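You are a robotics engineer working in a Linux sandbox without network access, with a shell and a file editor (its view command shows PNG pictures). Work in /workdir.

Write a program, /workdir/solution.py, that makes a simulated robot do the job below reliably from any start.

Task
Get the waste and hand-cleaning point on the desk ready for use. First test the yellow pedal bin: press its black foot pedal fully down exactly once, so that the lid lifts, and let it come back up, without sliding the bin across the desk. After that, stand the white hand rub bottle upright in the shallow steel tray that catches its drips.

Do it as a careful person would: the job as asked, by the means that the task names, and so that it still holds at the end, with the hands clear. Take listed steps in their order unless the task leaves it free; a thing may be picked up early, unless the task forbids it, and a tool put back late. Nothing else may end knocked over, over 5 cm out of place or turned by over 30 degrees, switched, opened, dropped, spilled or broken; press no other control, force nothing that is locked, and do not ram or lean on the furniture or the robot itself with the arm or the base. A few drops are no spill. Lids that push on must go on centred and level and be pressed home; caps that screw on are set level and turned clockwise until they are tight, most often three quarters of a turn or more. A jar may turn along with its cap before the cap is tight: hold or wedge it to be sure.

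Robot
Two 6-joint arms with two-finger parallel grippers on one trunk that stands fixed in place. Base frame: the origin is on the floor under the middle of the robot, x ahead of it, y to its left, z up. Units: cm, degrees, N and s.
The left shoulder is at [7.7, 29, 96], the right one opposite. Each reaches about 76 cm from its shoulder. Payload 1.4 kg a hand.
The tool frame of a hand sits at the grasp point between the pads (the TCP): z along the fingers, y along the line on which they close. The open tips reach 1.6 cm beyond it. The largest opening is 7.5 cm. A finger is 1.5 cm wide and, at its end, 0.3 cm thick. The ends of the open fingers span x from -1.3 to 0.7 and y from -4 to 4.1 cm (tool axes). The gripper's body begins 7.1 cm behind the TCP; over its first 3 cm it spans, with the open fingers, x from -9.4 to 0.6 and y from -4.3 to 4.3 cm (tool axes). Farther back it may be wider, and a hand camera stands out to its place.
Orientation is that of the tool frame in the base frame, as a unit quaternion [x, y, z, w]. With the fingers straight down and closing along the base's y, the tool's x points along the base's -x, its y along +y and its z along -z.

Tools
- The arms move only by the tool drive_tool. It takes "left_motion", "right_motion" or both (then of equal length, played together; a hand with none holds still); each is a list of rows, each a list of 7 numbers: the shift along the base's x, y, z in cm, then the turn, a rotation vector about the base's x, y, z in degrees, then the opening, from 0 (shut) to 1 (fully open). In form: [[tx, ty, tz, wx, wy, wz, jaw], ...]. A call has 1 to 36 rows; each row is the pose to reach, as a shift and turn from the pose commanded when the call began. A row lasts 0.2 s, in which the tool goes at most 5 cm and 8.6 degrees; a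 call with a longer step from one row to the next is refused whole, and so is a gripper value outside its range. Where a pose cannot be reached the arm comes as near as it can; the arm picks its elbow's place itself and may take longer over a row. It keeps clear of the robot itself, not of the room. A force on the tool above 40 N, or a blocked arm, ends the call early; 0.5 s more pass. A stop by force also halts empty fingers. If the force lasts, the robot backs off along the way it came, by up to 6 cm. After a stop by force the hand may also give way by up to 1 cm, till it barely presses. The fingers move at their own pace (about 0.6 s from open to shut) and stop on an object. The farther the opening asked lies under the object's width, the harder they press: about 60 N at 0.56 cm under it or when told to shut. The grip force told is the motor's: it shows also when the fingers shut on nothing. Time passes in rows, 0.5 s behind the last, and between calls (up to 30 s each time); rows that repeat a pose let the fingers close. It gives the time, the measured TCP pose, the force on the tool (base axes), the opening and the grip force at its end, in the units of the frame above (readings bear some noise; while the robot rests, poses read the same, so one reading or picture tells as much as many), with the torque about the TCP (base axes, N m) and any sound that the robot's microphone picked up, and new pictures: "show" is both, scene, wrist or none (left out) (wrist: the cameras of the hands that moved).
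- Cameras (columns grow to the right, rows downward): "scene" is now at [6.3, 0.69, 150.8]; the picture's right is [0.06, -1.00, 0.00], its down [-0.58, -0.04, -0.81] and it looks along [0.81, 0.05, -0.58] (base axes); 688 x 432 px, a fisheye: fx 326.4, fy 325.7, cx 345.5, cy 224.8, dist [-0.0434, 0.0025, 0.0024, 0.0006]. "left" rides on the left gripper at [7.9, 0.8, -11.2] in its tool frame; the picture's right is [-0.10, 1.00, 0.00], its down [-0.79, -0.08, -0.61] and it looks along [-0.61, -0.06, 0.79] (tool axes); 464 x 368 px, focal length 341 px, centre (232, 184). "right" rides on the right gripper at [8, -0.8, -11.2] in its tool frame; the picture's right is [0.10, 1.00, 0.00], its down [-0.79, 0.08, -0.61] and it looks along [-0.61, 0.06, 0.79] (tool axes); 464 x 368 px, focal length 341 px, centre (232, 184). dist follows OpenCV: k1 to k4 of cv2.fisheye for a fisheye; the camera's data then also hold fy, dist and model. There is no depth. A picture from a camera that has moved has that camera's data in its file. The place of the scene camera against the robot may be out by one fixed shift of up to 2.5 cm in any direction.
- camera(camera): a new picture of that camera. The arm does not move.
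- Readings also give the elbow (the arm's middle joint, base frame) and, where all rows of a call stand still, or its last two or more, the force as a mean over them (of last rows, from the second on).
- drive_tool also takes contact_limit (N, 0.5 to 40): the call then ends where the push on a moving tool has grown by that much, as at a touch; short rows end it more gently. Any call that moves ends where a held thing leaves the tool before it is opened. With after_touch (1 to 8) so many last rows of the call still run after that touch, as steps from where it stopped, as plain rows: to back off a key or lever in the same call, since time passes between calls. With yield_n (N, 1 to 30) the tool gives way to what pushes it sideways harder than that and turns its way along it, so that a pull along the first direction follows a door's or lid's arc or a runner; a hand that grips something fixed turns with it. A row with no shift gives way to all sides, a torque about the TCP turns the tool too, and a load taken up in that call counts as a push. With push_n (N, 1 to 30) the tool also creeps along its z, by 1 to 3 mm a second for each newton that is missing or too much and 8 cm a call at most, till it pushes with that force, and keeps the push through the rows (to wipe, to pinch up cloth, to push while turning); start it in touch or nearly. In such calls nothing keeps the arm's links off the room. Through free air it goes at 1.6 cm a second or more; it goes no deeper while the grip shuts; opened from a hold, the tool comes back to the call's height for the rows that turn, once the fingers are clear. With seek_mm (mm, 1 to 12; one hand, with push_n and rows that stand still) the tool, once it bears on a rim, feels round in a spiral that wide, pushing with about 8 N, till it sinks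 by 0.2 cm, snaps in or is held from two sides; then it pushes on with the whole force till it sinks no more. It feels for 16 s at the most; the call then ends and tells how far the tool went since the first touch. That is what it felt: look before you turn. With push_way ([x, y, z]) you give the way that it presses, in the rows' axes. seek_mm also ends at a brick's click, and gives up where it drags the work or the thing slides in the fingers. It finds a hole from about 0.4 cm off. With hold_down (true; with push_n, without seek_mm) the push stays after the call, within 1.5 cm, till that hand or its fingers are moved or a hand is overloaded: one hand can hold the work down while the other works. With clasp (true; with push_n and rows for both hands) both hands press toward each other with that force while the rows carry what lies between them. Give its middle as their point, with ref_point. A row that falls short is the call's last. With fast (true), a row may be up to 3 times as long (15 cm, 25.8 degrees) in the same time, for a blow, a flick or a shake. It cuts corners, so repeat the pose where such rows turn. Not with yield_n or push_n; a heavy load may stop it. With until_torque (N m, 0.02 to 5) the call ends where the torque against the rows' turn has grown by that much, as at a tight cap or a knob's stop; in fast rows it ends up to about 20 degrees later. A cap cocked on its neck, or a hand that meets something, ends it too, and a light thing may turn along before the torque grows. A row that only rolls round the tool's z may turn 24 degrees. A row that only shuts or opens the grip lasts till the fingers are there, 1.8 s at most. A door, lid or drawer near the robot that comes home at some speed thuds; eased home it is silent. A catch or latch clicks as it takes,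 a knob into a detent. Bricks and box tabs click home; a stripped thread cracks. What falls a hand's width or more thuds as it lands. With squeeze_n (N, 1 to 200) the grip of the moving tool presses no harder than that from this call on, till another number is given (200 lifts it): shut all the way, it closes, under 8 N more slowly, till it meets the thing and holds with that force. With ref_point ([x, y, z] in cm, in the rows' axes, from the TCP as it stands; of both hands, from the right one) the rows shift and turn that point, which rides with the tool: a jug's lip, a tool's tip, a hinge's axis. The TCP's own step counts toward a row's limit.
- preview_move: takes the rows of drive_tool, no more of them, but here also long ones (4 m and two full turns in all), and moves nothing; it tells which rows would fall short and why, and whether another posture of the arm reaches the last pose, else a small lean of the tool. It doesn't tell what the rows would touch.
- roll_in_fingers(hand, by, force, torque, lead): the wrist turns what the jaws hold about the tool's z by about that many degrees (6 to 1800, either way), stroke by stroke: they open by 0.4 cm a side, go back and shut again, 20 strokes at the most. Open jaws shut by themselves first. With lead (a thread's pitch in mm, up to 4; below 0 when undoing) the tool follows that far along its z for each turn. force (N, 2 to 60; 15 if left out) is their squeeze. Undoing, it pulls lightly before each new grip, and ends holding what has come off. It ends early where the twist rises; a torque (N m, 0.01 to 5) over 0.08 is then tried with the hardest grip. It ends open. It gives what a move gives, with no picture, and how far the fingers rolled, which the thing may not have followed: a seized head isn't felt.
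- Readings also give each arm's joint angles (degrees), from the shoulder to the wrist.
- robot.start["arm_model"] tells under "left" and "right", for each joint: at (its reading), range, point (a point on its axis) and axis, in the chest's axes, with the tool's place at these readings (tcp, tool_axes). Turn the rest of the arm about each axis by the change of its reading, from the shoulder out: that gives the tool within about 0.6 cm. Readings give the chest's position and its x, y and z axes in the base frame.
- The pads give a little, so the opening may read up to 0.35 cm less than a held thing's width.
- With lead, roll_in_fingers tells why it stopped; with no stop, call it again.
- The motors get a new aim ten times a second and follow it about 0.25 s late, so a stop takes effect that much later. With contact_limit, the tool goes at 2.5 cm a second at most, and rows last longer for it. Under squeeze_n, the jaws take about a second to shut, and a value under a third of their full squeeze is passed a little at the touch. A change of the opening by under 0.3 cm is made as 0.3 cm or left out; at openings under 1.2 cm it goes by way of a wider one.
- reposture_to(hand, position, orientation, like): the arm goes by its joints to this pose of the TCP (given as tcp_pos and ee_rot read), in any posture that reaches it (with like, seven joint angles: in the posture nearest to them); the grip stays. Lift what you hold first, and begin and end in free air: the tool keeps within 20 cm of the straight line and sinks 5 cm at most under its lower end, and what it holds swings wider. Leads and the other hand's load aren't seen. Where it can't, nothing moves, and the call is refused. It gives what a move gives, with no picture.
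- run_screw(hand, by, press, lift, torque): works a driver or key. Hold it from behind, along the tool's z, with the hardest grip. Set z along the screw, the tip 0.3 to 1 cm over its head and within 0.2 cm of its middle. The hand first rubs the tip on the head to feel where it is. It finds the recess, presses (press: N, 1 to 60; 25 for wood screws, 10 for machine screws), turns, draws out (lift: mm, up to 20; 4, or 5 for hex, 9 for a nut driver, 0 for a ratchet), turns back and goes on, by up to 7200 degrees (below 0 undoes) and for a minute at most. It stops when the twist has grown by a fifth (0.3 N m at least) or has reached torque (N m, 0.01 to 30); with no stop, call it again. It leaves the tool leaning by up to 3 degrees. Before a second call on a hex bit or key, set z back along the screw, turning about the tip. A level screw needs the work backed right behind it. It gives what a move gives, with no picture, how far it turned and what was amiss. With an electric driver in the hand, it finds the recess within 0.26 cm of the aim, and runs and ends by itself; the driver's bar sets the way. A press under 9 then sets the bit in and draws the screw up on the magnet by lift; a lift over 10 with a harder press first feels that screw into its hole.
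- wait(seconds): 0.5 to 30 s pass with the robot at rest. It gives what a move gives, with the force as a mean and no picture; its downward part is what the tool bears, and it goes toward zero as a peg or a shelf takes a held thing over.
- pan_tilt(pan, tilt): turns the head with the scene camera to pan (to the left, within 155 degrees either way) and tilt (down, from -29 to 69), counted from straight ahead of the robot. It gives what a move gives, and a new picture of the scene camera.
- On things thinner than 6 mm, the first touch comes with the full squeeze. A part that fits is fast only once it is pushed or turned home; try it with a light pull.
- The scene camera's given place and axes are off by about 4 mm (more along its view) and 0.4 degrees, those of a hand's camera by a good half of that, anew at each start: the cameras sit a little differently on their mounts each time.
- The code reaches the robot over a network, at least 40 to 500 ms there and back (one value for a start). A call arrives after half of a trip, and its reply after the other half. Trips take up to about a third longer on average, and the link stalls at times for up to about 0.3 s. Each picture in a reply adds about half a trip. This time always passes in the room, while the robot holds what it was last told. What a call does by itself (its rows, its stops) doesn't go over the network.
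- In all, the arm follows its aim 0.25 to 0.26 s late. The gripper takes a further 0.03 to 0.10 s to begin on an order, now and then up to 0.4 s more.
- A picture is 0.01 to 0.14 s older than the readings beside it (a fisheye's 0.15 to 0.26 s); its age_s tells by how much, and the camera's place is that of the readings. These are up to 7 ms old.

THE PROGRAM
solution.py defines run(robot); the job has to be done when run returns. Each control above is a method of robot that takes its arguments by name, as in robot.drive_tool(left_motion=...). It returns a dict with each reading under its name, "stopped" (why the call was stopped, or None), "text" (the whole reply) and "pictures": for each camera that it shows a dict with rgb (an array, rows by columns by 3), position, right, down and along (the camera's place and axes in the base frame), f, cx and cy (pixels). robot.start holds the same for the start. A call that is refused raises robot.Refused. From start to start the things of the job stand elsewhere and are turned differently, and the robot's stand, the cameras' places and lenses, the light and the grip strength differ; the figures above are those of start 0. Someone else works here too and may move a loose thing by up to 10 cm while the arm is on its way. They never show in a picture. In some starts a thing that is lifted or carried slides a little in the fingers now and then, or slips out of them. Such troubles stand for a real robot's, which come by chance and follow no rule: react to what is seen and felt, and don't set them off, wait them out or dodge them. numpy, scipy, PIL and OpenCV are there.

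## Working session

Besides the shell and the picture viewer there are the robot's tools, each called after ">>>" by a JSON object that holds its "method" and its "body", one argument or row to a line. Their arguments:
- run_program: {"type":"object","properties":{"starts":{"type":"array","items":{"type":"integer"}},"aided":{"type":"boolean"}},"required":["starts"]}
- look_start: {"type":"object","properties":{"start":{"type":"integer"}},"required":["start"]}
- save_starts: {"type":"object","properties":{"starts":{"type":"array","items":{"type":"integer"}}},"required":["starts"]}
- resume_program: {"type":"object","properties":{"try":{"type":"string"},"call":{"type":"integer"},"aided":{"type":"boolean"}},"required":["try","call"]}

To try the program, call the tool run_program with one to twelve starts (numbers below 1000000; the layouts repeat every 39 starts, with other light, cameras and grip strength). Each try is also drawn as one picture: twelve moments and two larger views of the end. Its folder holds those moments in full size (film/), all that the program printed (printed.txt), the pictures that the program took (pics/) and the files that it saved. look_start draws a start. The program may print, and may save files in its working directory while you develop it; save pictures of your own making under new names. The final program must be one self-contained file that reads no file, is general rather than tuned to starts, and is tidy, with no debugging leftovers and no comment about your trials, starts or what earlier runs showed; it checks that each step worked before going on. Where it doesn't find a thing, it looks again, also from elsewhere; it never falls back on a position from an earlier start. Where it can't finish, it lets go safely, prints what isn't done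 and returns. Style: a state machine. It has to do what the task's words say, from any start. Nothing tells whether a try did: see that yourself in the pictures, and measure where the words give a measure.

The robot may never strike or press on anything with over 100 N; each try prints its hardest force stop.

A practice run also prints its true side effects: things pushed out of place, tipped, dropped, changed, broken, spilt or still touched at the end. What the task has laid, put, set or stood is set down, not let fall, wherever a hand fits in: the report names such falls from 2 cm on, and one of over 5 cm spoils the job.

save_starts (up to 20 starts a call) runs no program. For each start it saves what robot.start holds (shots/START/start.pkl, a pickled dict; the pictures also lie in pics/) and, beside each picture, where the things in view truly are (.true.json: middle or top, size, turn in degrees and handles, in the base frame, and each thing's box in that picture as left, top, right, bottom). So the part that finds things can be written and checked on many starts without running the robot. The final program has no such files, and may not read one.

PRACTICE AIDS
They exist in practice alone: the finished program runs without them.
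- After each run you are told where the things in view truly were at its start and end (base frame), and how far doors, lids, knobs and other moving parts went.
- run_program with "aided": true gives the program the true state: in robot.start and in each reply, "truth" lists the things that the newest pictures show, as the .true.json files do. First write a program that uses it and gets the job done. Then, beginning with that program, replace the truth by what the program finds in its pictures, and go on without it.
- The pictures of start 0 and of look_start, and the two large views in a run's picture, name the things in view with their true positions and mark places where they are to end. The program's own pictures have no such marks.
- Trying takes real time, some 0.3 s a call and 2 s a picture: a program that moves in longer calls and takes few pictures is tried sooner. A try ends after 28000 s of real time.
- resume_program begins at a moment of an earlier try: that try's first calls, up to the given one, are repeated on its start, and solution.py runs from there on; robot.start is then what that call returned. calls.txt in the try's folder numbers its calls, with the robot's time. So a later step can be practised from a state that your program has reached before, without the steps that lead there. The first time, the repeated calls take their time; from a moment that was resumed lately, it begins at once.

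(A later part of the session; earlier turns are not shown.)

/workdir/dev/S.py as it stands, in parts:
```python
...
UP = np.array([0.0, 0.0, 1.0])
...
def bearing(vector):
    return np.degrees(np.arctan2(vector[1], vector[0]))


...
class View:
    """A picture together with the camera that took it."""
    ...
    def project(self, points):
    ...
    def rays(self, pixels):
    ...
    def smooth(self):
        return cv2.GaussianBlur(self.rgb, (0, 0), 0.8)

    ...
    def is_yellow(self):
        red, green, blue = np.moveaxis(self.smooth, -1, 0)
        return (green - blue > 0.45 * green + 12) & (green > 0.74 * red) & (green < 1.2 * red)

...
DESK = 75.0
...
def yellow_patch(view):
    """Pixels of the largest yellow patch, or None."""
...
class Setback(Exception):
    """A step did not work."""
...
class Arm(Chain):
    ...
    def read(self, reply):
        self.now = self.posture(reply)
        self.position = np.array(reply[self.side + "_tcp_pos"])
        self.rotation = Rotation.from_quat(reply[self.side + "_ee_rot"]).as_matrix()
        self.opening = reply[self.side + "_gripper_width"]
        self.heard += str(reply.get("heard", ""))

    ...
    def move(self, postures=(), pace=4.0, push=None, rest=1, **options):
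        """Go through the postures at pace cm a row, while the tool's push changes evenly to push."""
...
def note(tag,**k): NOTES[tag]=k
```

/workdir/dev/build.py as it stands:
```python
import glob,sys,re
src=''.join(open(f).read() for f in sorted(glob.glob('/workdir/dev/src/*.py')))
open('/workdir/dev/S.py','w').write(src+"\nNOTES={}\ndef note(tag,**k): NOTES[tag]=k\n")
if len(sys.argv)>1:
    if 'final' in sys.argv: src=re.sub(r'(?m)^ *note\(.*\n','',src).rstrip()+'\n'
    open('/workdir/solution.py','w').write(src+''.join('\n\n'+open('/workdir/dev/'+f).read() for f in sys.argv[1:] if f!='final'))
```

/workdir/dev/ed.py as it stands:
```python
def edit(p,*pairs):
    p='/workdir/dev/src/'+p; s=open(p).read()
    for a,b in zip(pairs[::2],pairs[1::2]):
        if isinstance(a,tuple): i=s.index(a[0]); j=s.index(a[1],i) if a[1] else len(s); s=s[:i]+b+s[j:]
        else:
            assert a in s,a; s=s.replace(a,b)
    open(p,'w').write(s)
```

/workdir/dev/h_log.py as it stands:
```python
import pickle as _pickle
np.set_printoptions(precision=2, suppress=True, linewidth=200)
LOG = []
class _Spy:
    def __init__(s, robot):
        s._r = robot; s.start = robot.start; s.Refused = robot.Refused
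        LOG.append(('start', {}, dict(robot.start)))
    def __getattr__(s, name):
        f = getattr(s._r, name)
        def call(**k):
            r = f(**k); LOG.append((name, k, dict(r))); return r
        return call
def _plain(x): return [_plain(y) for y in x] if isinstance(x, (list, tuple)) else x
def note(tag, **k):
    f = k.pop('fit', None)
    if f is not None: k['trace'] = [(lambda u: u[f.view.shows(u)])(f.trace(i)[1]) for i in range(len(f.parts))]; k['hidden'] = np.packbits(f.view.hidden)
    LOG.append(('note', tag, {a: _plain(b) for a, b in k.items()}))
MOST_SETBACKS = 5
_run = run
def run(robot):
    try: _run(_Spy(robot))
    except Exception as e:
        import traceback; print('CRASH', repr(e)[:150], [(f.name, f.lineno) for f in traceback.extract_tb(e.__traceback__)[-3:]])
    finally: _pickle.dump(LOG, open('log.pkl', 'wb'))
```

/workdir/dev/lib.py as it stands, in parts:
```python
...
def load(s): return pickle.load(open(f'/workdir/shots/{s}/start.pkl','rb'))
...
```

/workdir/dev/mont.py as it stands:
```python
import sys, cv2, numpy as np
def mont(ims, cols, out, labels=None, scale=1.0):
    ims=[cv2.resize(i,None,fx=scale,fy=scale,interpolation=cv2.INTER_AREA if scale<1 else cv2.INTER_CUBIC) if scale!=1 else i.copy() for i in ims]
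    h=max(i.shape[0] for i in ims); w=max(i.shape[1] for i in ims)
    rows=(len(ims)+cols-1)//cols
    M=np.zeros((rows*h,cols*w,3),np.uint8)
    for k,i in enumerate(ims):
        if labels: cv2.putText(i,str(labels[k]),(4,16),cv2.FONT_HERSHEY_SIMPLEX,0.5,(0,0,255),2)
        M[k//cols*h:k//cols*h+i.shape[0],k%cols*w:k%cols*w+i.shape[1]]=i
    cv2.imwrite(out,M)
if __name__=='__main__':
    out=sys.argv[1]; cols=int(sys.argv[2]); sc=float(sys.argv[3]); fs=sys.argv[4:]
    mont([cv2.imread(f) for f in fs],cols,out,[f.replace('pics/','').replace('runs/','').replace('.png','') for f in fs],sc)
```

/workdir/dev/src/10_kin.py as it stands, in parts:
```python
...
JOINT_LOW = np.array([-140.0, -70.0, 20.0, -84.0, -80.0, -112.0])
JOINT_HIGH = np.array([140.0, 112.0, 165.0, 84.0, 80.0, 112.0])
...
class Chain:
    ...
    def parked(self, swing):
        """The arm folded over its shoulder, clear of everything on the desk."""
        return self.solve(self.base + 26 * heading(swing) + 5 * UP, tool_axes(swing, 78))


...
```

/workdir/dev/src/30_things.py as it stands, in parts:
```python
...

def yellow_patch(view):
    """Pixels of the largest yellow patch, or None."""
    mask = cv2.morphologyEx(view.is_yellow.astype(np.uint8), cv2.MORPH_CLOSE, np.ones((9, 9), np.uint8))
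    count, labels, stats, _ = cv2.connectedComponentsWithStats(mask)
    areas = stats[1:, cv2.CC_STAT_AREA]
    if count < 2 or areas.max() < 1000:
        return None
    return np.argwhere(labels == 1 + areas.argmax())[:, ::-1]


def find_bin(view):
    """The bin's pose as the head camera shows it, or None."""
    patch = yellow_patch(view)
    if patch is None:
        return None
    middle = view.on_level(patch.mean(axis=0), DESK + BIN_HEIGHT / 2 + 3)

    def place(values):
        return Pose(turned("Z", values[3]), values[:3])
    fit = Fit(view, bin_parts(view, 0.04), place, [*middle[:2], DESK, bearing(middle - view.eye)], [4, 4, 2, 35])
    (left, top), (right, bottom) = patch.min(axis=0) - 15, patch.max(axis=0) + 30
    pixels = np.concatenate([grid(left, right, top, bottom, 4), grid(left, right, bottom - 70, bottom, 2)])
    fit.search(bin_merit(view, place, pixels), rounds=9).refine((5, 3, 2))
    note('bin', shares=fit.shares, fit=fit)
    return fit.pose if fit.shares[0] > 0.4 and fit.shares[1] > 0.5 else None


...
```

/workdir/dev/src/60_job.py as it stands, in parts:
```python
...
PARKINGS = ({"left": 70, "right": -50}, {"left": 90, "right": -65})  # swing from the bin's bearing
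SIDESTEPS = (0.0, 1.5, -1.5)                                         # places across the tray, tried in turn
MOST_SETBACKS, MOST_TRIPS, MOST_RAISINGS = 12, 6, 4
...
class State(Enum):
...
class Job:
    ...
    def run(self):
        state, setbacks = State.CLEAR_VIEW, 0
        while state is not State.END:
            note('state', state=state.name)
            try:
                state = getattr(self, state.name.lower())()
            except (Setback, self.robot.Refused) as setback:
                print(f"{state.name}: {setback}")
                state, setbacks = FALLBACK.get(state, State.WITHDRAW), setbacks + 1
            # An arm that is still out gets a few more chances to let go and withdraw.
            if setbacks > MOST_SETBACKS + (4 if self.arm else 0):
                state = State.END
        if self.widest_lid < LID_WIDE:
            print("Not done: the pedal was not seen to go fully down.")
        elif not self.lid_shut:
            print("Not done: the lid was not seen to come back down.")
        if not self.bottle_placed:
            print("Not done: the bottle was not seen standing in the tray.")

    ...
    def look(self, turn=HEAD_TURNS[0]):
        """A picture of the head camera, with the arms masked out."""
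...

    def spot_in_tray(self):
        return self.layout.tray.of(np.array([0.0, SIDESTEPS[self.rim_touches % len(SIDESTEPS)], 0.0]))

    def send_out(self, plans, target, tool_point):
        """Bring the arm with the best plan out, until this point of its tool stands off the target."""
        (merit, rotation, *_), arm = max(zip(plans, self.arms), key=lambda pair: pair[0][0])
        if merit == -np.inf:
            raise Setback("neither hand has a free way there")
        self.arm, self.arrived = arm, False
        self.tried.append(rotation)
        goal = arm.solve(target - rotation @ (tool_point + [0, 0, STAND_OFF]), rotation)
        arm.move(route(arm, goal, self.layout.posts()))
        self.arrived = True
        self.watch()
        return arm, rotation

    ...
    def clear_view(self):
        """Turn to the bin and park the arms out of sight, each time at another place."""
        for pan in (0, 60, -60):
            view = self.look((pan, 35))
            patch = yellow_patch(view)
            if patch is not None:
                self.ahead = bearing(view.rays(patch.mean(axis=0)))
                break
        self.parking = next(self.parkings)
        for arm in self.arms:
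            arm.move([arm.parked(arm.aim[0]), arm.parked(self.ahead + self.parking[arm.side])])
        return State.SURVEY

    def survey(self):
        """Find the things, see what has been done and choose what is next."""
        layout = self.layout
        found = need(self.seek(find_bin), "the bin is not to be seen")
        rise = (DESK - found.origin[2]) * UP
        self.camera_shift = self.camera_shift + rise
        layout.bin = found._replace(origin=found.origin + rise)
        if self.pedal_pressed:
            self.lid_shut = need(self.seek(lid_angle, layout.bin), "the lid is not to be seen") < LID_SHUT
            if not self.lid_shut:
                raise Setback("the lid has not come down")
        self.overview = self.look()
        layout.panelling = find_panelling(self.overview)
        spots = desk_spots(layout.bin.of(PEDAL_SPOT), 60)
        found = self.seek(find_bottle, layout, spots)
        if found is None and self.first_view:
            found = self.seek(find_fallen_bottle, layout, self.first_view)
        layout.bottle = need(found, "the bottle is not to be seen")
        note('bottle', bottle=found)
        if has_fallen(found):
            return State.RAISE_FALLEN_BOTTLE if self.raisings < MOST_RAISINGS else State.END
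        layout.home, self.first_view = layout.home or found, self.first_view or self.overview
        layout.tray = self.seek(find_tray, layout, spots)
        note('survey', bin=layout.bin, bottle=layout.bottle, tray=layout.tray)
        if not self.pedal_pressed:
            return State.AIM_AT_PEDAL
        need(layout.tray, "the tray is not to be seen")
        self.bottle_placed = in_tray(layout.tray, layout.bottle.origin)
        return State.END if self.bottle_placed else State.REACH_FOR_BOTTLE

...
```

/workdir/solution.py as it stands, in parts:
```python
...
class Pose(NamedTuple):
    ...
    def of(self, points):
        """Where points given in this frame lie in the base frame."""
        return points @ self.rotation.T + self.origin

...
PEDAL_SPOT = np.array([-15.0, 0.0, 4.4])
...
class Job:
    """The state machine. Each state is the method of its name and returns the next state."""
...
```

```bash
cd /workdir; cat dev/src/10_kin.py; cat runs/048_start1203/calls.txt; ls runs/048_start1203/pics
```

```text
# ---------------------------------------------------------------- the arms' geometry

# Joint order: swing, shoulder, elbow, wrist pitch, wrist yaw, wrist roll.
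SHOULDER_OUT, UPPER_ARM, FOREARM, WRIST = 2.0, 26.4, np.array([24.5, 0.0, 6.0]), 7.4
TCP_IN_WRIST = np.array([4.4, 0.0, 16.63])
FINGERTIP = np.array([0.0, 0.0, 1.6])
LEVEL_TOOL = np.array([[0.0, 0.0, 1.0], [0.0, 1.0, 0.0], [-1.0, 0.0, 0.0]])
MOST_SPAN = 51.45  # from shoulder to wrist, with the elbow still a little bent
JOINT_LOW = np.array([-140.0, -70.0, 20.0, -84.0, -80.0, -112.0])
JOINT_HIGH = np.array([140.0, 112.0, 165.0, 84.0, 80.0, 112.0])
STIFFNESS = np.array([80.0, 80.0, 80.0, 11.0, 10.0, 10.0])  # N m per radian

# Balls (x, y, z, radius) in the tool frame that fill out one finger, the gripper and its camera.
FINGER_BALLS = np.array([[-0.3, 0.2, 0.9, 0.8], [-0.4, 0.4, -1.2, 1.1], [-0.9, 0.8, -3.6, 1.5], [-0.9, 1.0, -6.0, 1.6],
                         [-3.4, 1.0, -6.0, 1.6], [-6.0, 0.6, -7.2, 1.1], [-8.3, 0.6, -7.6, 1.0]])
BODY_BALLS = np.array([[x, y, -8.2, 1.2] for x in (-8.4, -5.7, -3.0, -0.4) for y in (-3.3, 0.0, 3.3)]
                      + [[x, y, -11.0, 1.8] for x in (-7.6, -4.4, -1.2) for y in (-3.8, 0.0, 3.8)]
                      + [[-4.4, 0.0, z, 3.3] for z in (-14.0, -17.0)])
CAMERA_BALLS = np.array([[8.5, 0.0, -12.0, 2.1], [5.5, 0.0, -12.3, 1.0], [2.5, 0.0, -12.6, 1.0]])
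# Corners of the convex pieces of one finger and of the gripper's body, as its own camera sees them.
FINGER_PIECES = [np.array([[x, y, z] for x in (-1.3, 0.7) for y, z in corners])
                 for corners in ([(0, 1.6), (0.3, 1.6), (0, -1.2), (0.8, -1.2)],
                                 [(0, -1.2), (0.8, -1.2), (2.9, -5.0), (2.9, -7.0), (0, -7.0)])]
BODY_PIECE = np.array(list(product((-9.4, 0.6), (-6.0, 6.0), (-9.5, -6.4))))


def tool_axes(yaw, pitch, roll=0.0):
    """Tool orientation with the fingers heading along yaw and pitch degrees below level."""
    return turned("ZYX", yaw, pitch, roll) @ LEVEL_TOOL


class Chain:
    """The kinematics of one arm. Postures are arrays of joint angles and may be stacked."""

    def __init__(self, start, side):
        self.side, self.sign = side, 1.0 if side == "left" else -1.0
        points = np.array(start["arm_model"][side]["point"]) + start["chest position"]
        self.base = np.array([points[0, 0], points[0, 1], points[1, 2]])

    def posture(self, reply):
        swing, shoulder, _, elbow, pitch, yaw, roll = reply[self.side + "_joint angles"]
        return np.array([-self.sign * swing, shoulder, elbow, pitch, self.sign * (yaw - 90), -self.sign * roll])

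    def frames(self, posture):
        """Origins and axes of the links from the turret to the tool."""
        swing, shoulder, elbow, pitch, yaw, roll = np.moveaxis(posture, -1, 0)
        axes = [turned("Z", swing), turned("ZY", swing, shoulder), turned("ZY", swing, shoulder + elbow - 90),
                turned("ZY", swing, shoulder + elbow - 90 + pitch)]
        axes.append(axes[3] @ turned("Z", yaw))
        axes.append(axes[4] @ turned("X", roll) @ LEVEL_TOOL)
        links = [SHOULDER_OUT * axes[0][..., 0], UPPER_ARM * axes[1][..., 2], axes[2] @ FOREARM,
                 WRIST * axes[3][..., 0], axes[5] @ TCP_IN_WRIST]
        return self.base + np.cumsum([0 * links[0], *links], axis=0), axes

    def tool(self, posture):
        origins, axes = self.frames(posture)
        return origins[5], axes[5]

    def solve(self, position, rotation, short=1.0):
        """The posture for a tool pose, or for one that falls so much short of it; NaN where there is none."""
        wrist = position - rotation @ TCP_IN_WRIST - self.base
        swing = np.degrees(np.arctan2(wrist[..., 1], wrist[..., 0]))
        local = turned("Z", -swing) @ rotation @ LEVEL_TOOL.T
        pitch = np.arctan2(-local[..., 2, 0], local[..., 0, 0])
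        yaw = np.arcsin(np.clip(local[..., 1, 0], -1, 1))
        roll = np.arctan2(-local[..., 1, 2], local[..., 1, 1])
        out = np.hypot(wrist[..., 0], wrist[..., 1]) - SHOULDER_OUT - WRIST * np.cos(pitch)
        up = wrist[..., 2] + WRIST * np.sin(pitch)
        fore = np.linalg.norm(FOREARM)
        span = np.where(np.hypot(out, up) < MOST_SPAN + short, np.clip(np.hypot(out, up), 2.0, MOST_SPAN), np.nan)
        bend = np.arccos((span ** 2 - UPPER_ARM ** 2 - fore ** 2) / (2 * UPPER_ARM * fore))
        shoulder = np.arctan2(out, up) - np.arctan2(fore * np.sin(bend), UPPER_ARM + fore * np.cos(bend))
        elbow = bend + np.arctan2(FOREARM[2], FOREARM[0])
        rest = np.degrees([shoulder, elbow, pitch - shoulder - elbow + np.pi / 2, yaw, roll])
        posture = np.stack([swing, *rest], axis=-1)
        return np.where(allowed(posture)[..., None], posture, np.nan)

    def torques(self, posture, push, at):
        """Joint torques (N m) with which the tool point `at` exerts the force `push`."""
        origins, axes = self.frames(posture)
        point = origins[5] + axes[5] @ at
        hinges = [axes[0][..., 2], axes[1][..., 1], axes[2][..., 1], axes[3][..., 1], axes[4][..., 2], axes[4][..., 0]]
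        return np.stack([np.sum(np.cross(point - origins[min(k, 4)], push) * hinge, axis=-1)
                         for k, hinge in enumerate(hinges)], axis=-1) / 100

    def balls(self, posture, opening):
        """Centres and radii of balls that fill out the arm; those of the two fingers come first."""
        origins, axes = self.frames(posture)
        finger = FINGER_BALLS + [0, opening / 2, 0, 0]
        hand = np.concatenate([finger, finger * [1, -1, 1, 1], BODY_BALLS,
                               CAMERA_BALLS + [0, 0.8 * self.sign, 0, 0]])
        links = [(5, hand),
                 (3, np.array([[0, -1.5, 0, 3.8], [0, 1.5, 0, 3.8], [3.5, 0, 3.5, 3.2], [7.4, 0, 5.8, 3.7]])),
                 (2, np.array([[x, 0, 6.0, 3.4] for x in range(6, 23, 4)] + [[2, 0, 4, 4.6], [0, 0, 0, 5.2]])),
                 (1, np.array([[0, 0, z, 3.6] for z in range(0, 22, 4)]))]
        centres = [origins[k][..., None, :] + balls[:, :3] @ np.swapaxes(axes[k], -1, -2) for k, balls in links]
        return np.concatenate(centres, axis=-2), np.concatenate([balls[:, 3] for _, balls in links])

    def parked(self, swing):
        """The arm folded over its shoulder, clear of everything on the desk."""
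        return self.solve(self.base + 26 * heading(swing) + 5 * UP, tool_axes(swing, 78))


def allowed(posture):
    return np.all((posture > JOINT_LOW) & (posture < JOINT_HIGH), axis=-1)


1 1.5 s pan_tilt
2 3.4 s pan_tilt
3 6.0 s pan_tilt
4 9.1 s drive_tool
000_left.json
000_left.png
000_right.json
000_right.png
000_scene.json
000_scene.png
001_scene.json
001_scene.png
002_scene.json
002_scene.png
003_scene.json
003_scene.png
```

>>> {"method": "save_starts", "body": {
  "starts": [1203]
}}

```text
shots/1203: start.pkl, pics/000_scene.true.json, pics/000_right.true.json, pics/000_left.true.json
```

```bash
cd /workdir/runs/048_start1203/pics; python3 ../../../dev/mont.py /workdir/view/z.png 4 0.5 000_scene.png 001_scene.png 002_scene.png 003_scene.png; cd /workdir/dev; cat > t68.py <<'EOF'
import json,pickle; from S import *
def pic(p):
    d=json.load(open(p+'.json')); d['rgb']=cv2.imread(p+'.png')[...,::-1]; return d
if __name__=='__main__':
    print(pickle.load(open('../shots/1203/start.pkl','rb'))['head pan, tilt'])
    for k in range(4):
        v=View(pic(f'../runs/048_start1203/pics/00{k}_scene')); p=yellow_patch(v)
        print(k,v.is_yellow.sum(),None if p is None else (len(p),bearing(v.rays(p.mean(0)))))
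EOF
python3 t68.py
```

```text
[-27.8, 66.7]
0 842 None
1 958 None
2 0 None
3 4712 (3908, np.float64(-150.55830797644353))
```

View /workdir/view/z.png

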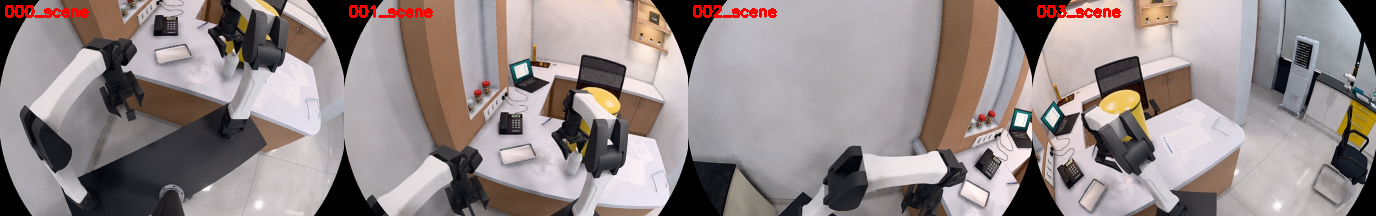

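```bash
cd /workdir/dev; cat > t69.py <<'EOF'
from t68 import *
import glob
from lib import truth
np.set_printoptions(precision=0,suppress=True,linewidth=200)
T={}
for s in range(39):
    for f in glob.glob(f'../shots/{s}/pics/*.true.json'):
        d=json.load(open(f)); d=d if isinstance(d,list) else d.get('things',d)
        for t in d:
            if 'pedal' in t['name']: T[s]=bearing(np.array(t.get('centre',t.get('middle'))))
rows=[]; seen=set()
for f in sorted(glob.glob('../runs/0[1-4]*/pics/001_scene.png')):
    s=int(f.split('start')[1].split('/')[0])
    if s in seen or s%39 not in T: continue
    seen.add(s); v=View(pic(f[:-4]))
    mask = cv2.morphologyEx(v.is_yellow.astype(np.uint8), cv2.MORPH_CLOSE, np.ones((9, 9), np.uint8))
    n,l,st,c=cv2.connectedComponentsWithStats(mask); r=v.rays(c[1:]); b=bearing(r.T); a=st[1:,4]
    good=(np.abs(b-T[s%39])<17)&(r[:,2]<-.25); k=np.argmax(a*~good)
    rows.append((s,s%39,a[good].max(initial=0),(a*~good)[k],b[k],100*r[k,2]))
rows=np.array(rows); print(len(rows),len(T)); print(rows[np.argsort(rows[:,2])][:10]); print(rows[np.argsort(-rows[:,3])][:10])
EOF
python3 t69.py
```

```text
109 39
[[1203.   33.  307.    5.  -37.  -30.]
 [1164.   33. 3175.    9.  -35.  -30.]
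 [1125.   33. 5103.   13.  -36.  -30.]
 [  25.   25. 5111.   14.   52.  -30.]
 [  33.   33. 5261.   76. -145.  -46.]
 [1195.   25. 5329.   24.   18.   13.]
 [  72.   33. 5344.   12.  -35.  -30.]
 [   8.    8. 6050.   28.   20.   12.]
 [1213.    4. 6483. 1852.  -94.  -40.]
 [1197.   27. 6650.   13.   14.  -30.]]
[[ 1178.     8.  8318.  2315.   -54.   -39.]
 [ 1213.     4.  6483.  1852.   -94.   -40.]
 [ 1183.    13. 10525.  1204.  -105.   -41.]
 [ 1152.    21.  8902.  1140.   -95.   -42.]
 [ 1189.    19. 11904.   706.  -101.   -41.]
 [ 1194.    24.  7541.   603.  -103.   -42.]
 [ 1141.    10. 10470.   314.   -96.   -43.]
 [ 1211.     2.  6984.   237.   -96.   -43.]
 [ 1174.     4.  9141.   220.   -91.   -44.]
 [   33.    33.  5261.    76.  -145.   -46.]]
```

```bash
cd /workdir/dev; cat > t70.py <<'EOF'
from t68 import *
from mont import mont
import glob
ims=[]
for f in ('048_start1203/pics/001','048_start1203/pics/003','032_start1164/pics/001'):
    d=pic(f'../runs/{f}_scene'); v=View(d); x,y=np.rint(v.project(np.array([44,-75,102.]))).astype(int)
    im=d['rgb'][...,::-1].copy(); m=im.copy(); m[v.is_yellow]=(255,0,0); c=(slice(y-55,y+55),slice(x-55,x+55)); ims+=[im[c],m[c]]
    r,g,b=v.smooth[c].reshape(-1,3).T; k=(g-b>.45*g+12)&(g>.6*r); print(f,k.sum(),np.percentile((g/r)[k],[5,25,50,75,95]).round(2))
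mont(ims,6,'../view/z.png',scale=2)
Q=[]
for f in sorted(glob.glob('../runs/0[2-4]*/pics/001_scene.png')):
    v=View(pic(f[:-4])); r,g,b=v.smooth[150:330,200:520].reshape(-1,3).T; k=(g-b>.6*g+12)&(g>.55*r)
    if k.sum()>200: Q.append((round(float(np.median((g/r)[k])),3),f.split('/')[2]))
Q.sort(); print(Q[:6],Q[len(Q)//2],Q[-3:])
EOF
python3 t70.py 2>/dev/null
```

```text
048_start1203/pics/001 682 [0.8  0.82 0.82 0.84 0.84]
048_start1203/pics/003 1377 [0.82 0.83 0.83 0.84 0.84]
032_start1164/pics/001 2817 [0.81 0.83 0.84 0.86 0.87]
[(0.778, '022_start1120'), (0.778, '023_start1120'), (0.778, '024_start1120'), (0.778, '030_start1120'), (0.778, '031_start1120'), (0.791, '032_start1162')] (0.847, '037_start7') [(0.891, '048_start1207'), (0.894, '038_start6'), (0.907, '032_start1163')]
```

View /workdir/view/z.png

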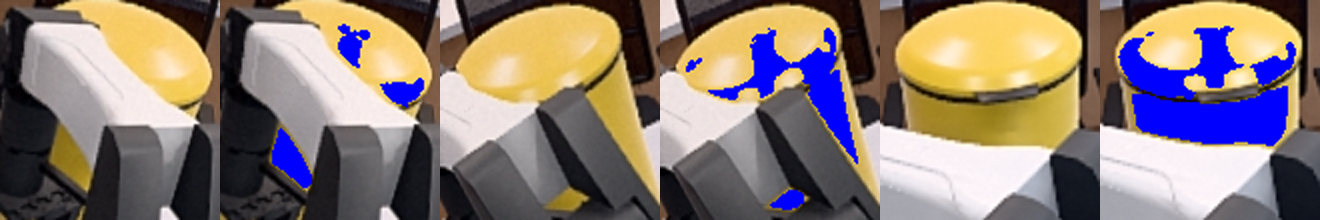

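```bash
cd /workdir/dev; python3 - <<'EOF'
from ed import edit
edit('30_things.py',
'''def yellow_patch(view):
    """Pixels of the largest yellow patch, or None."""
    mask = cv2.morphologyEx(view.is_yellow.astype(np.uint8), cv2.MORPH_CLOSE, np.ones((9, 9), np.uint8))
    count, labels, stats, _ = cv2.connectedComponentsWithStats(mask)
    areas = stats[1:, cv2.CC_STAT_AREA]
    if count < 2 or areas.max() < 1000:
        return None
''','''def yellow_patch(view, least):
    """Pixels of the largest yellow patch that is not far out at the side, or None where it has too few."""
    mask = cv2.morphologyEx(view.is_yellow.astype(np.uint8), cv2.MORPH_CLOSE, np.ones((9, 9), np.uint8))
    _, labels, stats, middles = cv2.connectedComponentsWithStats(mask)
    areas = stats[1:, cv2.CC_STAT_AREA] * (view.rays(middles[1:]) @ view.axes[2] > 0.6)
    if areas.max(initial=0) < least:
        return None
''',
'''    patch = yellow_patch(view)
''','''    patch = yellow_patch(view, 1000)
''')
edit('10_kin.py',
'''        """The arm folded over its shoulder, clear of everything on the desk."""
''','''        """The arm folded over its shoulder, clear of everything on the desk."""
        swing = np.clip(swing, JOINT_LOW[0] + 5, JOINT_HIGH[0] - 5)
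''')
edit('60_job.py',
'''        for pan in (0, 60, -60):
            view = self.look((pan, 35))
            patch = yellow_patch(view)
            if patch is not None:
                self.ahead = bearing(view.rays(patch.mean(axis=0)))
                break
        self.parking = next(self.parkings)
        for arm in self.arms:
            arm.move([arm.parked(arm.aim[0]), arm.parked(self.ahead + self.parking[arm.side])])
        return State.SURVEY
''','''        for pan in (0, 0, 40, -40):
            view = self.look((pan, 35))
            patch = yellow_patch(view, 250)
            if patch is not None:
                self.ahead = bearing(view.rays(patch.mean(axis=0)))
                break
            self.park(ASIDE)
        self.park(next(self.parkings))
        return State.SURVEY
''',
'''    def send_out(self, plans, target, tool_point):
''','''    def park(self, parking):
        self.parking = parking
        for arm in self.arms:
            arm.move([arm.parked(arm.aim[0]), arm.parked(self.ahead + parking[arm.side])])

    def send_out(self, plans, target, tool_point):
''',
'''SIDESTEPS = (0.0''','''ASIDE = {"left": 40, "right": -50}                                   # swing while the bin is still sought
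SIDESTEPS = (0.0''',
'''            except (Setback, self.robot.Refused) as setback:
''','''            except Exception as setback:  # whatever fails, the arm still has to let go and withdraw
''')
s=open('src/60_job.py').read()
a=s.index('    def spot_in_tray'); b=s.index('    def park(')
s=s[:b]+'    # ---- moving\n\n'+s[b:]
open('src/60_job.py','w').write(s)
EOF
python3 build.py; cat > t71.py <<'EOF'
from t68 import *
import glob
for cam in ('right','scene'):
    Q=[]
    for d in sorted(glob.glob('../runs/0[1-4]*/pics')):
        fs=sorted(glob.glob(f'{d}/0[01]?_{cam}.png'))[1:]
        if len(fs)<3: continue
        v=View(pic(fs[2][:-4])); im=v.smooth if cam!='scene' else v.smooth[80:300,330:560]; r,g,b=im.reshape(-1,3).T; k=(g-b>.45*g+5)&(g>.55*r)&(g>25)
        if k.sum()>2000: Q.append((round(float(np.median(g[k]/r[k])),3),round(float(v.is_yellow.sum()/k.sum()),2),d.split('/')[2]))
    Q=list({q[2][4:]:q for q in Q}.values()); Q.sort(); print(cam,len(Q),Q[:4],Q[len(Q)//2],Q[-2:]); print(sorted(Q,key=lambda q:q[1])[:4])
EOF
python3 t71.py
```

```text
right 109 [(0.788, 0.92, '022_start1121'), (0.796, 0.96, '048_start1206'), (0.802, 0.9, '041_start1179'), (0.813, 0.95, '015_start89')] (0.858, 0.98, '037_start5') [(0.948, 0.93, '017_start109'), (0.99, 0.93, '041_start1185')]
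[(0.802, 0.9, '041_start1179'), (0.788, 0.92, '022_start1121'), (0.828, 0.92, '032_start1164'), (0.893, 0.92, '047_start1197')]
scene 167 [(0.788, 0.89, '014_start85'), (0.789, 0.91, '031_start1120'), (0.795, 0.89, '032_start1162'), (0.8, 0.92, '013_start44')] (0.855, 0.94, '020_start1134') [(0.935, 0.94, '020_start1132'), (0.946, 0.91, '014_start79')]
[(0.843, 0.85, '014_start84'), (0.859, 0.87, '025_start1152'), (0.84, 0.88, '032_start1164'), (0.84, 0.88, '047_start1201')]
```

```bash
cd /workdir; cat > dev/h_hide.py <<'EOF'
# dev: the first looks do not show the bin
_yp = yellow_patch; _n = [0]
_init = Job.__init__
def _init2(self, robot):
    _init(self, robot); _n[0] = 1 + int(abs(sum(robot.start['left_tcp_pos'])) * 100) % 3
Job.__init__ = _init2
def yellow_patch(view, least):
    _n[0] -= 1
    return None if _n[0] >= 0 else _yp(view, least)
def _aim(self):
    L = self.layout; print(round(self.ahead), L.bin.of(PEDAL_SPOT), L.bottle.origin, L.tray.origin); self.widest_lid = 70; self.lid_shut = self.bottle_placed = True; return State.END
Job.aim_at_pedal = _aim
EOF
python3 dev/build.py h_log.py h_hide.py
```

```text
(no output)
```

>>> {"method": "run_program", "body": {
  "starts": [1203,1178,1213,1195],
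  "aided": true
}}

```text
start 1203: the program ran to its end; ended at 23 s after 16 calls; force stops 0; side effects: none; picture: runs/050_start1203/film.png
truly, at the start (base frame, cm): soiled waste bin pedal middle [33.9, -64.0, 78.9], turned to -0.0 degrees (shut 0.0, open 6.0); hand rub bottle middle [33.9, -54.0, 84.5], turned 59.0 degrees; instrument tray top [59.7, -34.7, 75.3], turned 78.0 degrees; soiled waste bin lid middle [43.9, -75.0, 111.3], turned to -0.0 degrees (shut 0.0, open 94.0); soiled waste bin middle [44.0, -75.1, 92.2], turned -138.0 degrees; instrument tray middle [59.7, -34.7, 75.9], turned 78.0 degrees
truly, at the end (base frame, cm): soiled waste bin pedal middle [33.9, -64.0, 78.9], turned to -0.0 degrees (shut 0.0, open 6.0); hand rub bottle middle [33.9, -54.0, 84.5], turned 59.0 degrees; instrument tray top [59.7, -34.7, 75.3], turned 78.0 degrees; treatment plan sheet middle [11.9, -87.4, 75.0], its own corners [[-6.3, -86.4, 75.0], [5.0, -104.2, 75.1], [30.1, -88.3, 75.1], [18.9, -70.6, 75.0]], 100% lying open
truly, parts that move: soiled waste bin pedal turns from 0 (shut) to 6 (open) degrees: -0 at the start, -0 to -0 on the way, -0 at the end; soiled waste bin lid turns from 0 (shut) to 94 (open) degrees: -0 at the start, -0 to -0 on the way, -0 at the end
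-55 [ 34.25 -64.01  79.4 ] [ 34.01 -53.79  75.  ] [ 59.8 -34.4  75. ]

start 1178: the program ran to its end; ended at 26 s after 16 calls; force stops 0; side effects: none; picture: runs/050_start1178/film.png
truly, at the start (base frame, cm): soiled waste bin pedal middle [60.3, 36.6, 78.9], turned to -0.0 degrees (shut 0.0, open 6.0); hand rub bottle middle [37.9, 38.6, 84.5], turned 79.0 degrees; instrument tray middle [44.5, 60.1, 75.9], turned -81.0 degrees
truly, at the end (base frame, cm): soiled waste bin pedal middle [60.3, 36.6, 78.9], turned to -0.0 degrees (shut 0.0, open 6.0); hand rub bottle middle [37.9, 38.6, 84.5], turned 79.0 degrees; instrument tray top [44.5, 60.1, 75.3], turned -81.0 degrees
truly, parts that move: soiled waste bin pedal turns from 0 (shut) to 6 (open) degrees: -0 at the start, -0 to -0 on the way, -0 at the end
39 [60.92 36.94 79.4 ] [38.64 38.75 75.  ] [45.13 60.35 75.  ]

start 1213: the program ran to its end; ended at 34 s after 19 calls; force stops 0; side effects: none; picture: runs/050_start1213/film.png
truly, at the start (base frame, cm): soiled waste bin pedal middle [64.2, -8.0, 78.9], turned to -0.0 degrees (shut 0.0, open 6.0); hand rub bottle middle [59.4, 9.3, 84.5], turned 77.0 degrees; instrument tray top [69.1, 25.5, 75.3], turned -161.0 degrees; instrument tray middle [69.1, 25.5, 75.9], turned -161.0 degrees
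truly, at the end (base frame, cm): soiled waste bin pedal middle [64.2, -8.0, 78.9], turned to -0.0 degrees (shut 0.0, open 6.0); hand rub bottle middle [59.4, 9.3, 84.5], turned 77.0 degrees; instrument tray top [69.1, 25.5, 75.3], turned -161.0 degrees
truly, parts that move: soiled waste bin pedal turns from 0 (shut) to 6 (open) degrees: -0 at the start, -0 to -0 on the way, -0 at the end
-95 [64.03 -6.74 79.4 ] [59.18 10.46 75.  ] [69.23 27.07 75.  ]

start 1195: the program ran to its end; ended at 22 s after 16 calls; force stops 0; side effects: none; picture: runs/050_start1195/film.png
truly, at the start (base frame, cm): soiled waste bin pedal middle [63.5, 40.0, 78.9], turned to -0.0 degrees (shut 0.0, open 6.0); hand rub bottle middle [48.9, 42.3, 84.5], turned 0.0 degrees; instrument tray top [32.3, 56.9, 75.3], turned 127.0 degrees; instrument tray middle [32.3, 56.9, 75.9], turned 127.0 degrees
truly, at the end (base frame, cm): soiled waste bin pedal middle [63.5, 40.0, 78.9], turned to -0.0 degrees (shut 0.0, open 6.0); hand rub bottle middle [48.9, 42.3, 84.5], turned 0.0 degrees; instrument tray top [32.3, 56.9, 75.3], turned 127.0 degrees; instrument tray middle [32.3, 56.9, 75.9], turned 127.0 degrees
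truly, parts that move: soiled waste bin pedal turns from 0 (shut) to 6 (open) degrees: -0 at the start, -0 to -0 on the way, -0 at the end
35 [63.09 40.89 79.4 ] [48.31 42.75 75.  ] [31.52 57.6  75.  ]
```

```bash
cd /workdir/dev; python3 - <<'EOF'
from ed import edit
edit('60_job.py',
'''        rise = (DESK - found.origin[2]) * UP
''','''        if abs(bearing(found.origin) - self.ahead) > 20:
            self.ahead = bearing(found.origin)
            raise Setback("the bin lies far to one side of the view")
        rise = (DESK - found.origin[2]) * UP
''')
EOF
cd ..; python3 dev/build.py h_log.py h_hide.py
```

```text
(no output)
```

>>> {"method": "run_program", "body": {
  "starts": [1213],
  "aided": true
}}

```text
start 1213: the program ran to its end; ended at 36 s after 21 calls; force stops 0; side effects: none; picture: runs/051_start1213/film.png
truly, at the start (base frame, cm): soiled waste bin pedal middle [64.2, -8.0, 78.9], turned to -0.0 degrees (shut 0.0, open 6.0); hand rub bottle middle [59.4, 9.3, 84.5], turned 77.0 degrees; instrument tray top [69.1, 25.5, 75.3], turned -161.0 degrees; instrument tray middle [69.1, 25.5, 75.9], turned -161.0 degrees
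truly, at the end (base frame, cm): soiled waste bin pedal middle [64.2, -8.0, 78.9], turned to -0.0 degrees (shut 0.0, open 6.0); hand rub bottle middle [59.4, 9.3, 84.5], turned 77.0 degrees; instrument tray top [69.1, 25.5, 75.3], turned -161.0 degrees
truly, parts that move: soiled waste bin pedal turns from 0 (shut) to 6 (open) degrees: -0 at the start, -0 to -0 on the way, -0 at the end
SURVEY: the bin lies far to one side of the view
-3 [63.65 -7.01 79.4 ] [58.84 10.19 75.  ] [68.69 26.67 75.  ]
```

```bash
cd /workdir; python3 dev/build.py final; cp -r dev/src dev/src_bak7; cp solution.py dev/final_052.py; grep -c "note(" solution.py; awk 'length>120' solution.py | wc -l; python3 -c "import solution"
```

```text
0
0
```

>>> {"method": "run_program", "body": {
  "starts": [1203,1215,1216,1217,1218,1219,1220,1221,1222,1223,1224,1225]
}}

```text
start 1203: the program ran to its end; ended at 120 s after 77 calls; force stops 0; side effects: none; picture: runs/052_start1203/film.png
truly, at the start (base frame, cm): soiled waste bin pedal middle [33.9, -64.0, 78.9], turned to -0.0 degrees (shut 0.0, open 6.0); hand rub bottle middle [33.9, -54.0, 84.5], turned 59.0 degrees; instrument tray top [59.7, -34.7, 75.3], turned 78.0 degrees; soiled waste bin lid middle [43.9, -75.0, 111.3], turned to -0.0 degrees (shut 0.0, open 94.0); soiled waste bin middle [44.0, -75.1, 92.2], turned -138.0 degrees; instrument tray middle [59.7, -34.7, 75.9], turned 78.0 degrees
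truly, at the end (base frame, cm): soiled waste bin pedal middle [33.9, -64.0, 78.9], turned to -0.0 degrees (shut 0.0, open 6.0); hand rub bottle middle [59.3, -35.3, 84.9], turned 97.0 degrees; treatment plan sheet middle [11.9, -87.4, 75.0], its own corners [[-6.3, -86.4, 75.0], [5.0, -104.2, 75.1], [30.1, -88.3, 75.1], [18.9, -70.6, 75.0]], 100% lying open
truly, parts that move: soiled waste bin pedal turns from 0 (shut) to 6 (open) degrees: -0 at the start, -0 to 6.5 on the way, -0 at the end; soiled waste bin lid turns from 0 (shut) to 94 (open) degrees: -0 at the start, -0 to 20.1 on the way, -0 at the end; desk phone nine key slides from 0 (shut) to 2 (open) mm: -0 at the start, -0 to -0 on the way, -0 at the end

start 1215: the program ran to its end; ended at 141 s after 76 calls; force stops 0; side effects: none; picture: runs/052_start1215/film.png
truly, at the start (base frame, cm): soiled waste bin pedal middle [55.8, -11.8, 78.9], turned to -0.0 degrees (shut 0.0, open 6.0); hand rub bottle middle [50.4, 2.5, 84.5], turned -17.0 degrees; instrument tray top [59.1, 33.7, 75.3], turned -58.0 degrees; instrument tray middle [59.1, 33.7, 75.9], turned -58.0 degrees
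truly, at the end (base frame, cm): soiled waste bin pedal middle [55.8, -11.8, 78.9], turned to -0.0 degrees (shut 0.0, open 6.0); hand rub bottle middle [59.3, 33.3, 84.9], turned 17.0 degrees
truly, parts that move: soiled waste bin pedal turns from 0 (shut) to 6 (open) degrees: -0 at the start, -0 to 6.5 on the way, -0 at the end; soiled waste bin lid turns from 0 (shut) to 94 (open) degrees: -0 at the start, -0 to 42.1 on the way, -0 at the end; desk phone zero key slides from 0 (shut) to 2 (open) mm: -0 at the start, -0 to -0 on the way, -0 at the end; desk phone nine key slides from 0 (shut) to 2 (open) mm: -0 at the start, -0 to -0 on the way, -0 at the end; cove light switch turns from -9 (shut) to 9 (open) degrees: 9 at the start, 9 to 9 on the way, 9 at the end; wall spot switch turns from -9 (shut) to 9 (open) degrees: 9 at the start, 9 to 9 on the way, 9 at the end

start 1216: the program ran to its end; ended at 124 s after 79 calls; force stops 0; side effects: none; picture: runs/052_start1216/film.png
truly, at the start (base frame, cm): soiled waste bin pedal middle [63.1, -9.9, 78.9], turned to -0.0 degrees (shut 0.0, open 6.0); hand rub bottle middle [52.8, 7.6, 84.5], turned 85.0 degrees; instrument tray top [61.8, 32.1, 75.3], turned -121.0 degrees; instrument tray middle [61.8, 32.1, 75.9], turned -121.0 degrees
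truly, at the end (base frame, cm): soiled waste bin pedal middle [63.1, -9.9, 78.9], turned to -0.0 degrees (shut 0.0, open 6.0); hand rub bottle middle [62.1, 32.3, 84.9], turned 116.0 degrees; instrument tray top [61.8, 32.1, 75.3], turned -121.0 degrees
truly, parts that move: soiled waste bin pedal turns from 0 (shut) to 6 (open) degrees: -0 at the start, -0 to 6.5 on the way, -0 at the end; soiled waste bin lid turns from 0 (shut) to 94 (open) degrees: -0 at the start, -0 to 23.3 on the way, -0 at the end; wall spot switch turns from -9 (shut) to 9 (open) degrees: 9 at the start, 9 to 9 on the way, 9 at the end

start 1217: the program ran to its end; ended at 142 s after 77 calls; force stops 0; side effects: none; picture: runs/052_start1217/film.png
truly, at the start (base frame, cm): soiled waste bin pedal middle [60.3, 36.6, 78.9], turned to -0.0 degrees (shut 0.0, open 6.0); hand rub bottle middle [37.9, 38.6, 84.5], turned 79.0 degrees; instrument tray top [44.5, 60.1, 75.3], turned -81.0 degrees; instrument tray middle [44.5, 60.1, 75.9], turned -81.0 degrees
truly, at the end (base frame, cm): soiled waste bin pedal middle [60.3, 36.6, 78.9], turned to -0.0 degrees (shut 0.0, open 6.0); hand rub bottle middle [45.0, 59.8, 84.9], turned 82.0 degrees; instrument tray top [44.5, 60.1, 75.3], turned -81.0 degrees
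truly, parts that move: soiled waste bin pedal turns from 0 (shut) to 6 (open) degrees: -0 at the start, -0 to 6.5 on the way, -0 at the end; soiled waste bin lid turns from 0 (shut) to 94 (open) degrees: -0 at the start, -0 to 39.9 on the way, -0 at the end

start 1218: the program ran to its end; ended at 122 s after 77 calls; force stops 0; side effects: none; picture: runs/052_start1218/film.png
truly, at the start (base frame, cm): soiled waste bin pedal middle [59.3, -1.2, 78.9], turned to -0.0 degrees (shut 0.0, open 6.0); hand rub bottle middle [57.4, 17.2, 84.5], turned -5.0 degrees; instrument tray top [53.6, 31.1, 75.3], turned 4.0 degrees; instrument tray middle [53.6, 31.1, 75.9], turned 4.0 degrees
truly, at the end (base frame, cm): soiled waste bin pedal middle [59.3, -1.2, 78.9], turned to -0.0 degrees (shut 0.0, open 6.0); hand rub bottle middle [53.8, 30.9, 84.9], turned 7.0 degrees
truly, parts that move: soiled waste bin pedal turns from 0 (shut) to 6 (open) degrees: -0 at the start, -0 to 6.5 on the way, -0 at the end; soiled waste bin lid turns from 0 (shut) to 94 (open) degrees: -0 at the start, -0 to 29.1 on the way, -0 at the end; desk phone zero key slides from 0 (shut) to 2 (open) mm: -0 at the start, -0 to -0 on the way, -0 at the end; desk phone nine key slides from 0 (shut) to 2 (open) mm: -0 at the start, -0 to -0 on the way, -0 at the end

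start 1219: the program ran to its end; ended at 124 s after 82 calls; force stops 0; side effects: none; picture: runs/052_start1219/film.png
truly, at the start (base frame, cm): soiled waste bin pedal middle [58.8, -14.1, 78.9], turned to -0.0 degrees (shut 0.0, open 6.0); hand rub bottle middle [55.0, -5.0, 84.5], turned 173.0 degrees; instrument tray top [63.1, 24.4, 75.3], turned -148.0 degrees; instrument tray middle [63.1, 24.4, 75.9], turned -148.0 degrees
truly, at the end (base frame, cm): soiled waste bin pedal middle [58.8, -14.1, 78.9], turned to -0.0 degrees (shut 0.0, open 6.0); hand rub bottle middle [63.4, 24.3, 84.9], turned -157.0 degrees; instrument tray top [63.1, 24.4, 75.3], turned -148.0 degrees
truly, parts that move: soiled waste bin pedal turns from 0 (shut) to 6 (open) degrees: -0 at the start, -0 to 6.5 on the way, -0 at the end; soiled waste bin lid turns from 0 (shut) to 94 (open) degrees: -0 at the start, -0 to 20 on the way, -0 at the end; wall spot switch turns from -9 (shut) to 9 (open) degrees: 9 at the start, 9 to 9 on the way, 9 at the end

start 1220: the program ran to its end; ended at 143 s after 79 calls; force stops 0; side effects: none; picture: runs/052_start1220/film.png
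truly, at the start (base frame, cm): soiled waste bin pedal middle [68.0, -18.7, 78.9], turned to -0.0 degrees (shut 0.0, open 6.0); hand rub bottle middle [63.7, -8.0, 84.5], turned 3.0 degrees; instrument tray top [64.3, 17.0, 75.3], turned 56.0 degrees
truly, at the end (base frame, cm): soiled waste bin pedal middle [68.0, -18.7, 78.9], turned to -0.0 degrees (shut 0.0, open 6.0); hand rub bottle middle [64.0, 16.9, 84.9], turned 23.0 degrees
truly, parts that move: soiled waste bin pedal turns from 0 (shut) to 6 (open) degrees: -0 at the start, -0 to 6.5 on the way, -0 at the end; soiled waste bin lid turns from 0 (shut) to 94 (open) degrees: -0 at the start, -0 to 39.7 on the way, -0 at the end

start 1221: the program ran to its end; ended at 207 s after 133 calls; force stops 0; side effects: none; picture: runs/052_start1221/film.png
truly, at the start (base frame, cm): soiled waste bin pedal middle [60.4, -19.7, 78.9], turned to -0.0 degrees (shut 0.0, open 6.0); hand rub bottle middle [65.0, 6.2, 84.5], turned 107.0 degrees; instrument tray top [70.5, 22.8, 75.3], turned -96.0 degrees; instrument tray middle [70.5, 22.8, 75.9], turned -96.0 degrees
truly, at the end (base frame, cm): soiled waste bin pedal middle [60.4, -19.7, 78.9], turned to -0.0 degrees (shut 0.0, open 6.0); hand rub bottle middle [70.9, 22.9, 84.9], turned 126.0 degrees; instrument tray top [70.6, 23.1, 75.3], turned -96.0 degrees
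truly, parts that move: soiled waste bin pedal turns from 0 (shut) to 6 (open) degrees: -0 at the start, -0 to 6.5 on the way, -0 at the end; soiled waste bin lid turns from 0 (shut) to 94 (open) degrees: -0 at the start, -0 to 19.9 on the way, -0 at the end; desk phone zero key slides from 0 (shut) to 2 (open) mm: -0 at the start, -0 to -0 on the way, -0 at the end; desk phone nine key slides from 0 (shut) to 2 (open) mm: -0 at the start, -0 to -0 on the way, -0 at the end
CARRY_BOTTLE: the left arm stopped: stopped in row 5 (left hand): the held thing left the tool; the commanded pose is now the measured one
LIFT_BOTTLE: the left arm stopped: stopped in row 6 (left hand): the held thing left the tool; the commanded pose is now the measured one

start 1222: the program ran to its end; ended at 125 s after 83 calls; force stops 0; side effects: none; picture: runs/052_start1222/film.png
truly, at the start (base frame, cm): soiled waste bin pedal middle [55.4, -24.6, 78.9], turned to -0.0 degrees (shut 0.0, open 6.0); hand rub bottle middle [64.4, -7.0, 84.5], turned 168.0 degrees; instrument tray top [65.8, 13.2, 75.3], turned 122.0 degrees
truly, at the end (base frame, cm): soiled waste bin pedal middle [55.4, -24.6, 78.9], turned to -0.0 degrees (shut 0.0, open 6.0); hand rub bottle middle [65.7, 13.2, 84.9], turned -171.0 degrees
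truly, parts that move: soiled waste bin pedal turns from 0 (shut) to 6 (open) degrees: -0 at the start, -0 to 6.5 on the way, -0 at the end; soiled waste bin lid turns from 0 (shut) to 94 (open) degrees: -0 at the start, -0 to 31.3 on the way, -0 at the end

start 1223: the program ran to its end; ended at 139 s after 85 calls; force stops 0; side effects: none; picture: runs/052_start1223/film.png
truly, at the start (base frame, cm): soiled waste bin pedal middle [74.2, -13.1, 78.9], turned to -0.0 degrees (shut 0.0, open 6.0); hand rub bottle middle [64.0, 0.2, 84.5], turned 86.0 degrees; instrument tray top [72.7, 17.7, 75.3], turned 22.0 degrees
truly, at the end (base frame, cm): soiled waste bin pedal middle [74.2, -13.1, 78.9], turned to -0.0 degrees (shut 0.0, open 6.0); hand rub bottle middle [74.3, 18.9, 84.9], turned 93.0 degrees; instrument tray top [72.7, 17.7, 75.3], turned 22.0 degrees
truly, parts that move: soiled waste bin pedal turns from 0 (shut) to 6 (open) degrees: -0 at the start, -0 to 6.5 on the way, -0 at the end; soiled waste bin lid turns from 0 (shut) to 94 (open) degrees: -0 at the start, -0 to 22.8 on the way, -0 at the end

start 1224: the program ran to its end; ended at 125 s after 77 calls; force stops 0; side effects: none; picture: runs/052_start1224/film.png
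truly, at the start (base frame, cm): soiled waste bin pedal middle [63.9, -5.1, 78.9], turned to -0.0 degrees (shut 0.0, open 6.0); hand rub bottle middle [55.8, 6.7, 84.5], turned 49.0 degrees; instrument tray top [61.1, 34.1, 75.3], turned -179.0 degrees; instrument tray middle [61.1, 34.1, 75.9], turned -179.0 degrees
truly, at the end (base frame, cm): soiled waste bin pedal middle [63.9, -5.1, 78.9], turned to -0.0 degrees (shut 0.0, open 6.0); hand rub bottle middle [61.3, 33.4, 84.9], turned 72.0 degrees
truly, parts that move: soiled waste bin pedal turns from 0 (shut) to 6 (open) degrees: -0 at the start, -0 to 6.5 on the way, -0 at the end; soiled waste bin lid turns from 0 (shut) to 94 (open) degrees: -0 at the start, -0 to 32 on the way, -0 at the end

start 1225: the program ran to its end; ended at 185 s after 116 calls; force stops 0; side effects: none; picture: runs/052_start1225/film.png
truly, at the start (base frame, cm): soiled waste bin pedal middle [60.5, -6.9, 78.9], turned to -0.0 degrees (shut 0.0, open 6.0); hand rub bottle middle [55.3, 8.2, 84.5], turned 145.0 degrees; instrument tray top [62.1, 27.9, 75.3], turned 76.0 degrees; instrument tray middle [62.1, 27.9, 75.9], turned 76.0 degrees
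truly, at the end (base frame, cm): soiled waste bin pedal middle [60.5, -6.9, 78.9], turned to -0.0 degrees (shut 0.0, open 6.0); hand rub bottle middle [62.2, 27.7, 84.9], turned 158.0 degrees
truly, parts that move: soiled waste bin pedal turns from 0 (shut) to 6 (open) degrees: -0 at the start, -0 to 6.5 on the way, -0 at the end; soiled waste bin lid turns from 0 (shut) to 94 (open) degrees: -0 at the start, -0 to 37.9 on the way, -0 at the end; desk phone nine key slides from 0 (shut) to 2 (open) mm: -0 at the start, -0 to -0 on the way, -0 at the end
LIFT_BOTTLE: the left arm stopped: stopped in row 5 (left hand): the held thing left the tool; the commanded pose is now the measured one
LIFT_BOTTLE: the left arm stopped: stopped in row 5 (left hand): the held thing left the tool; the commanded pose is now the measured one
```

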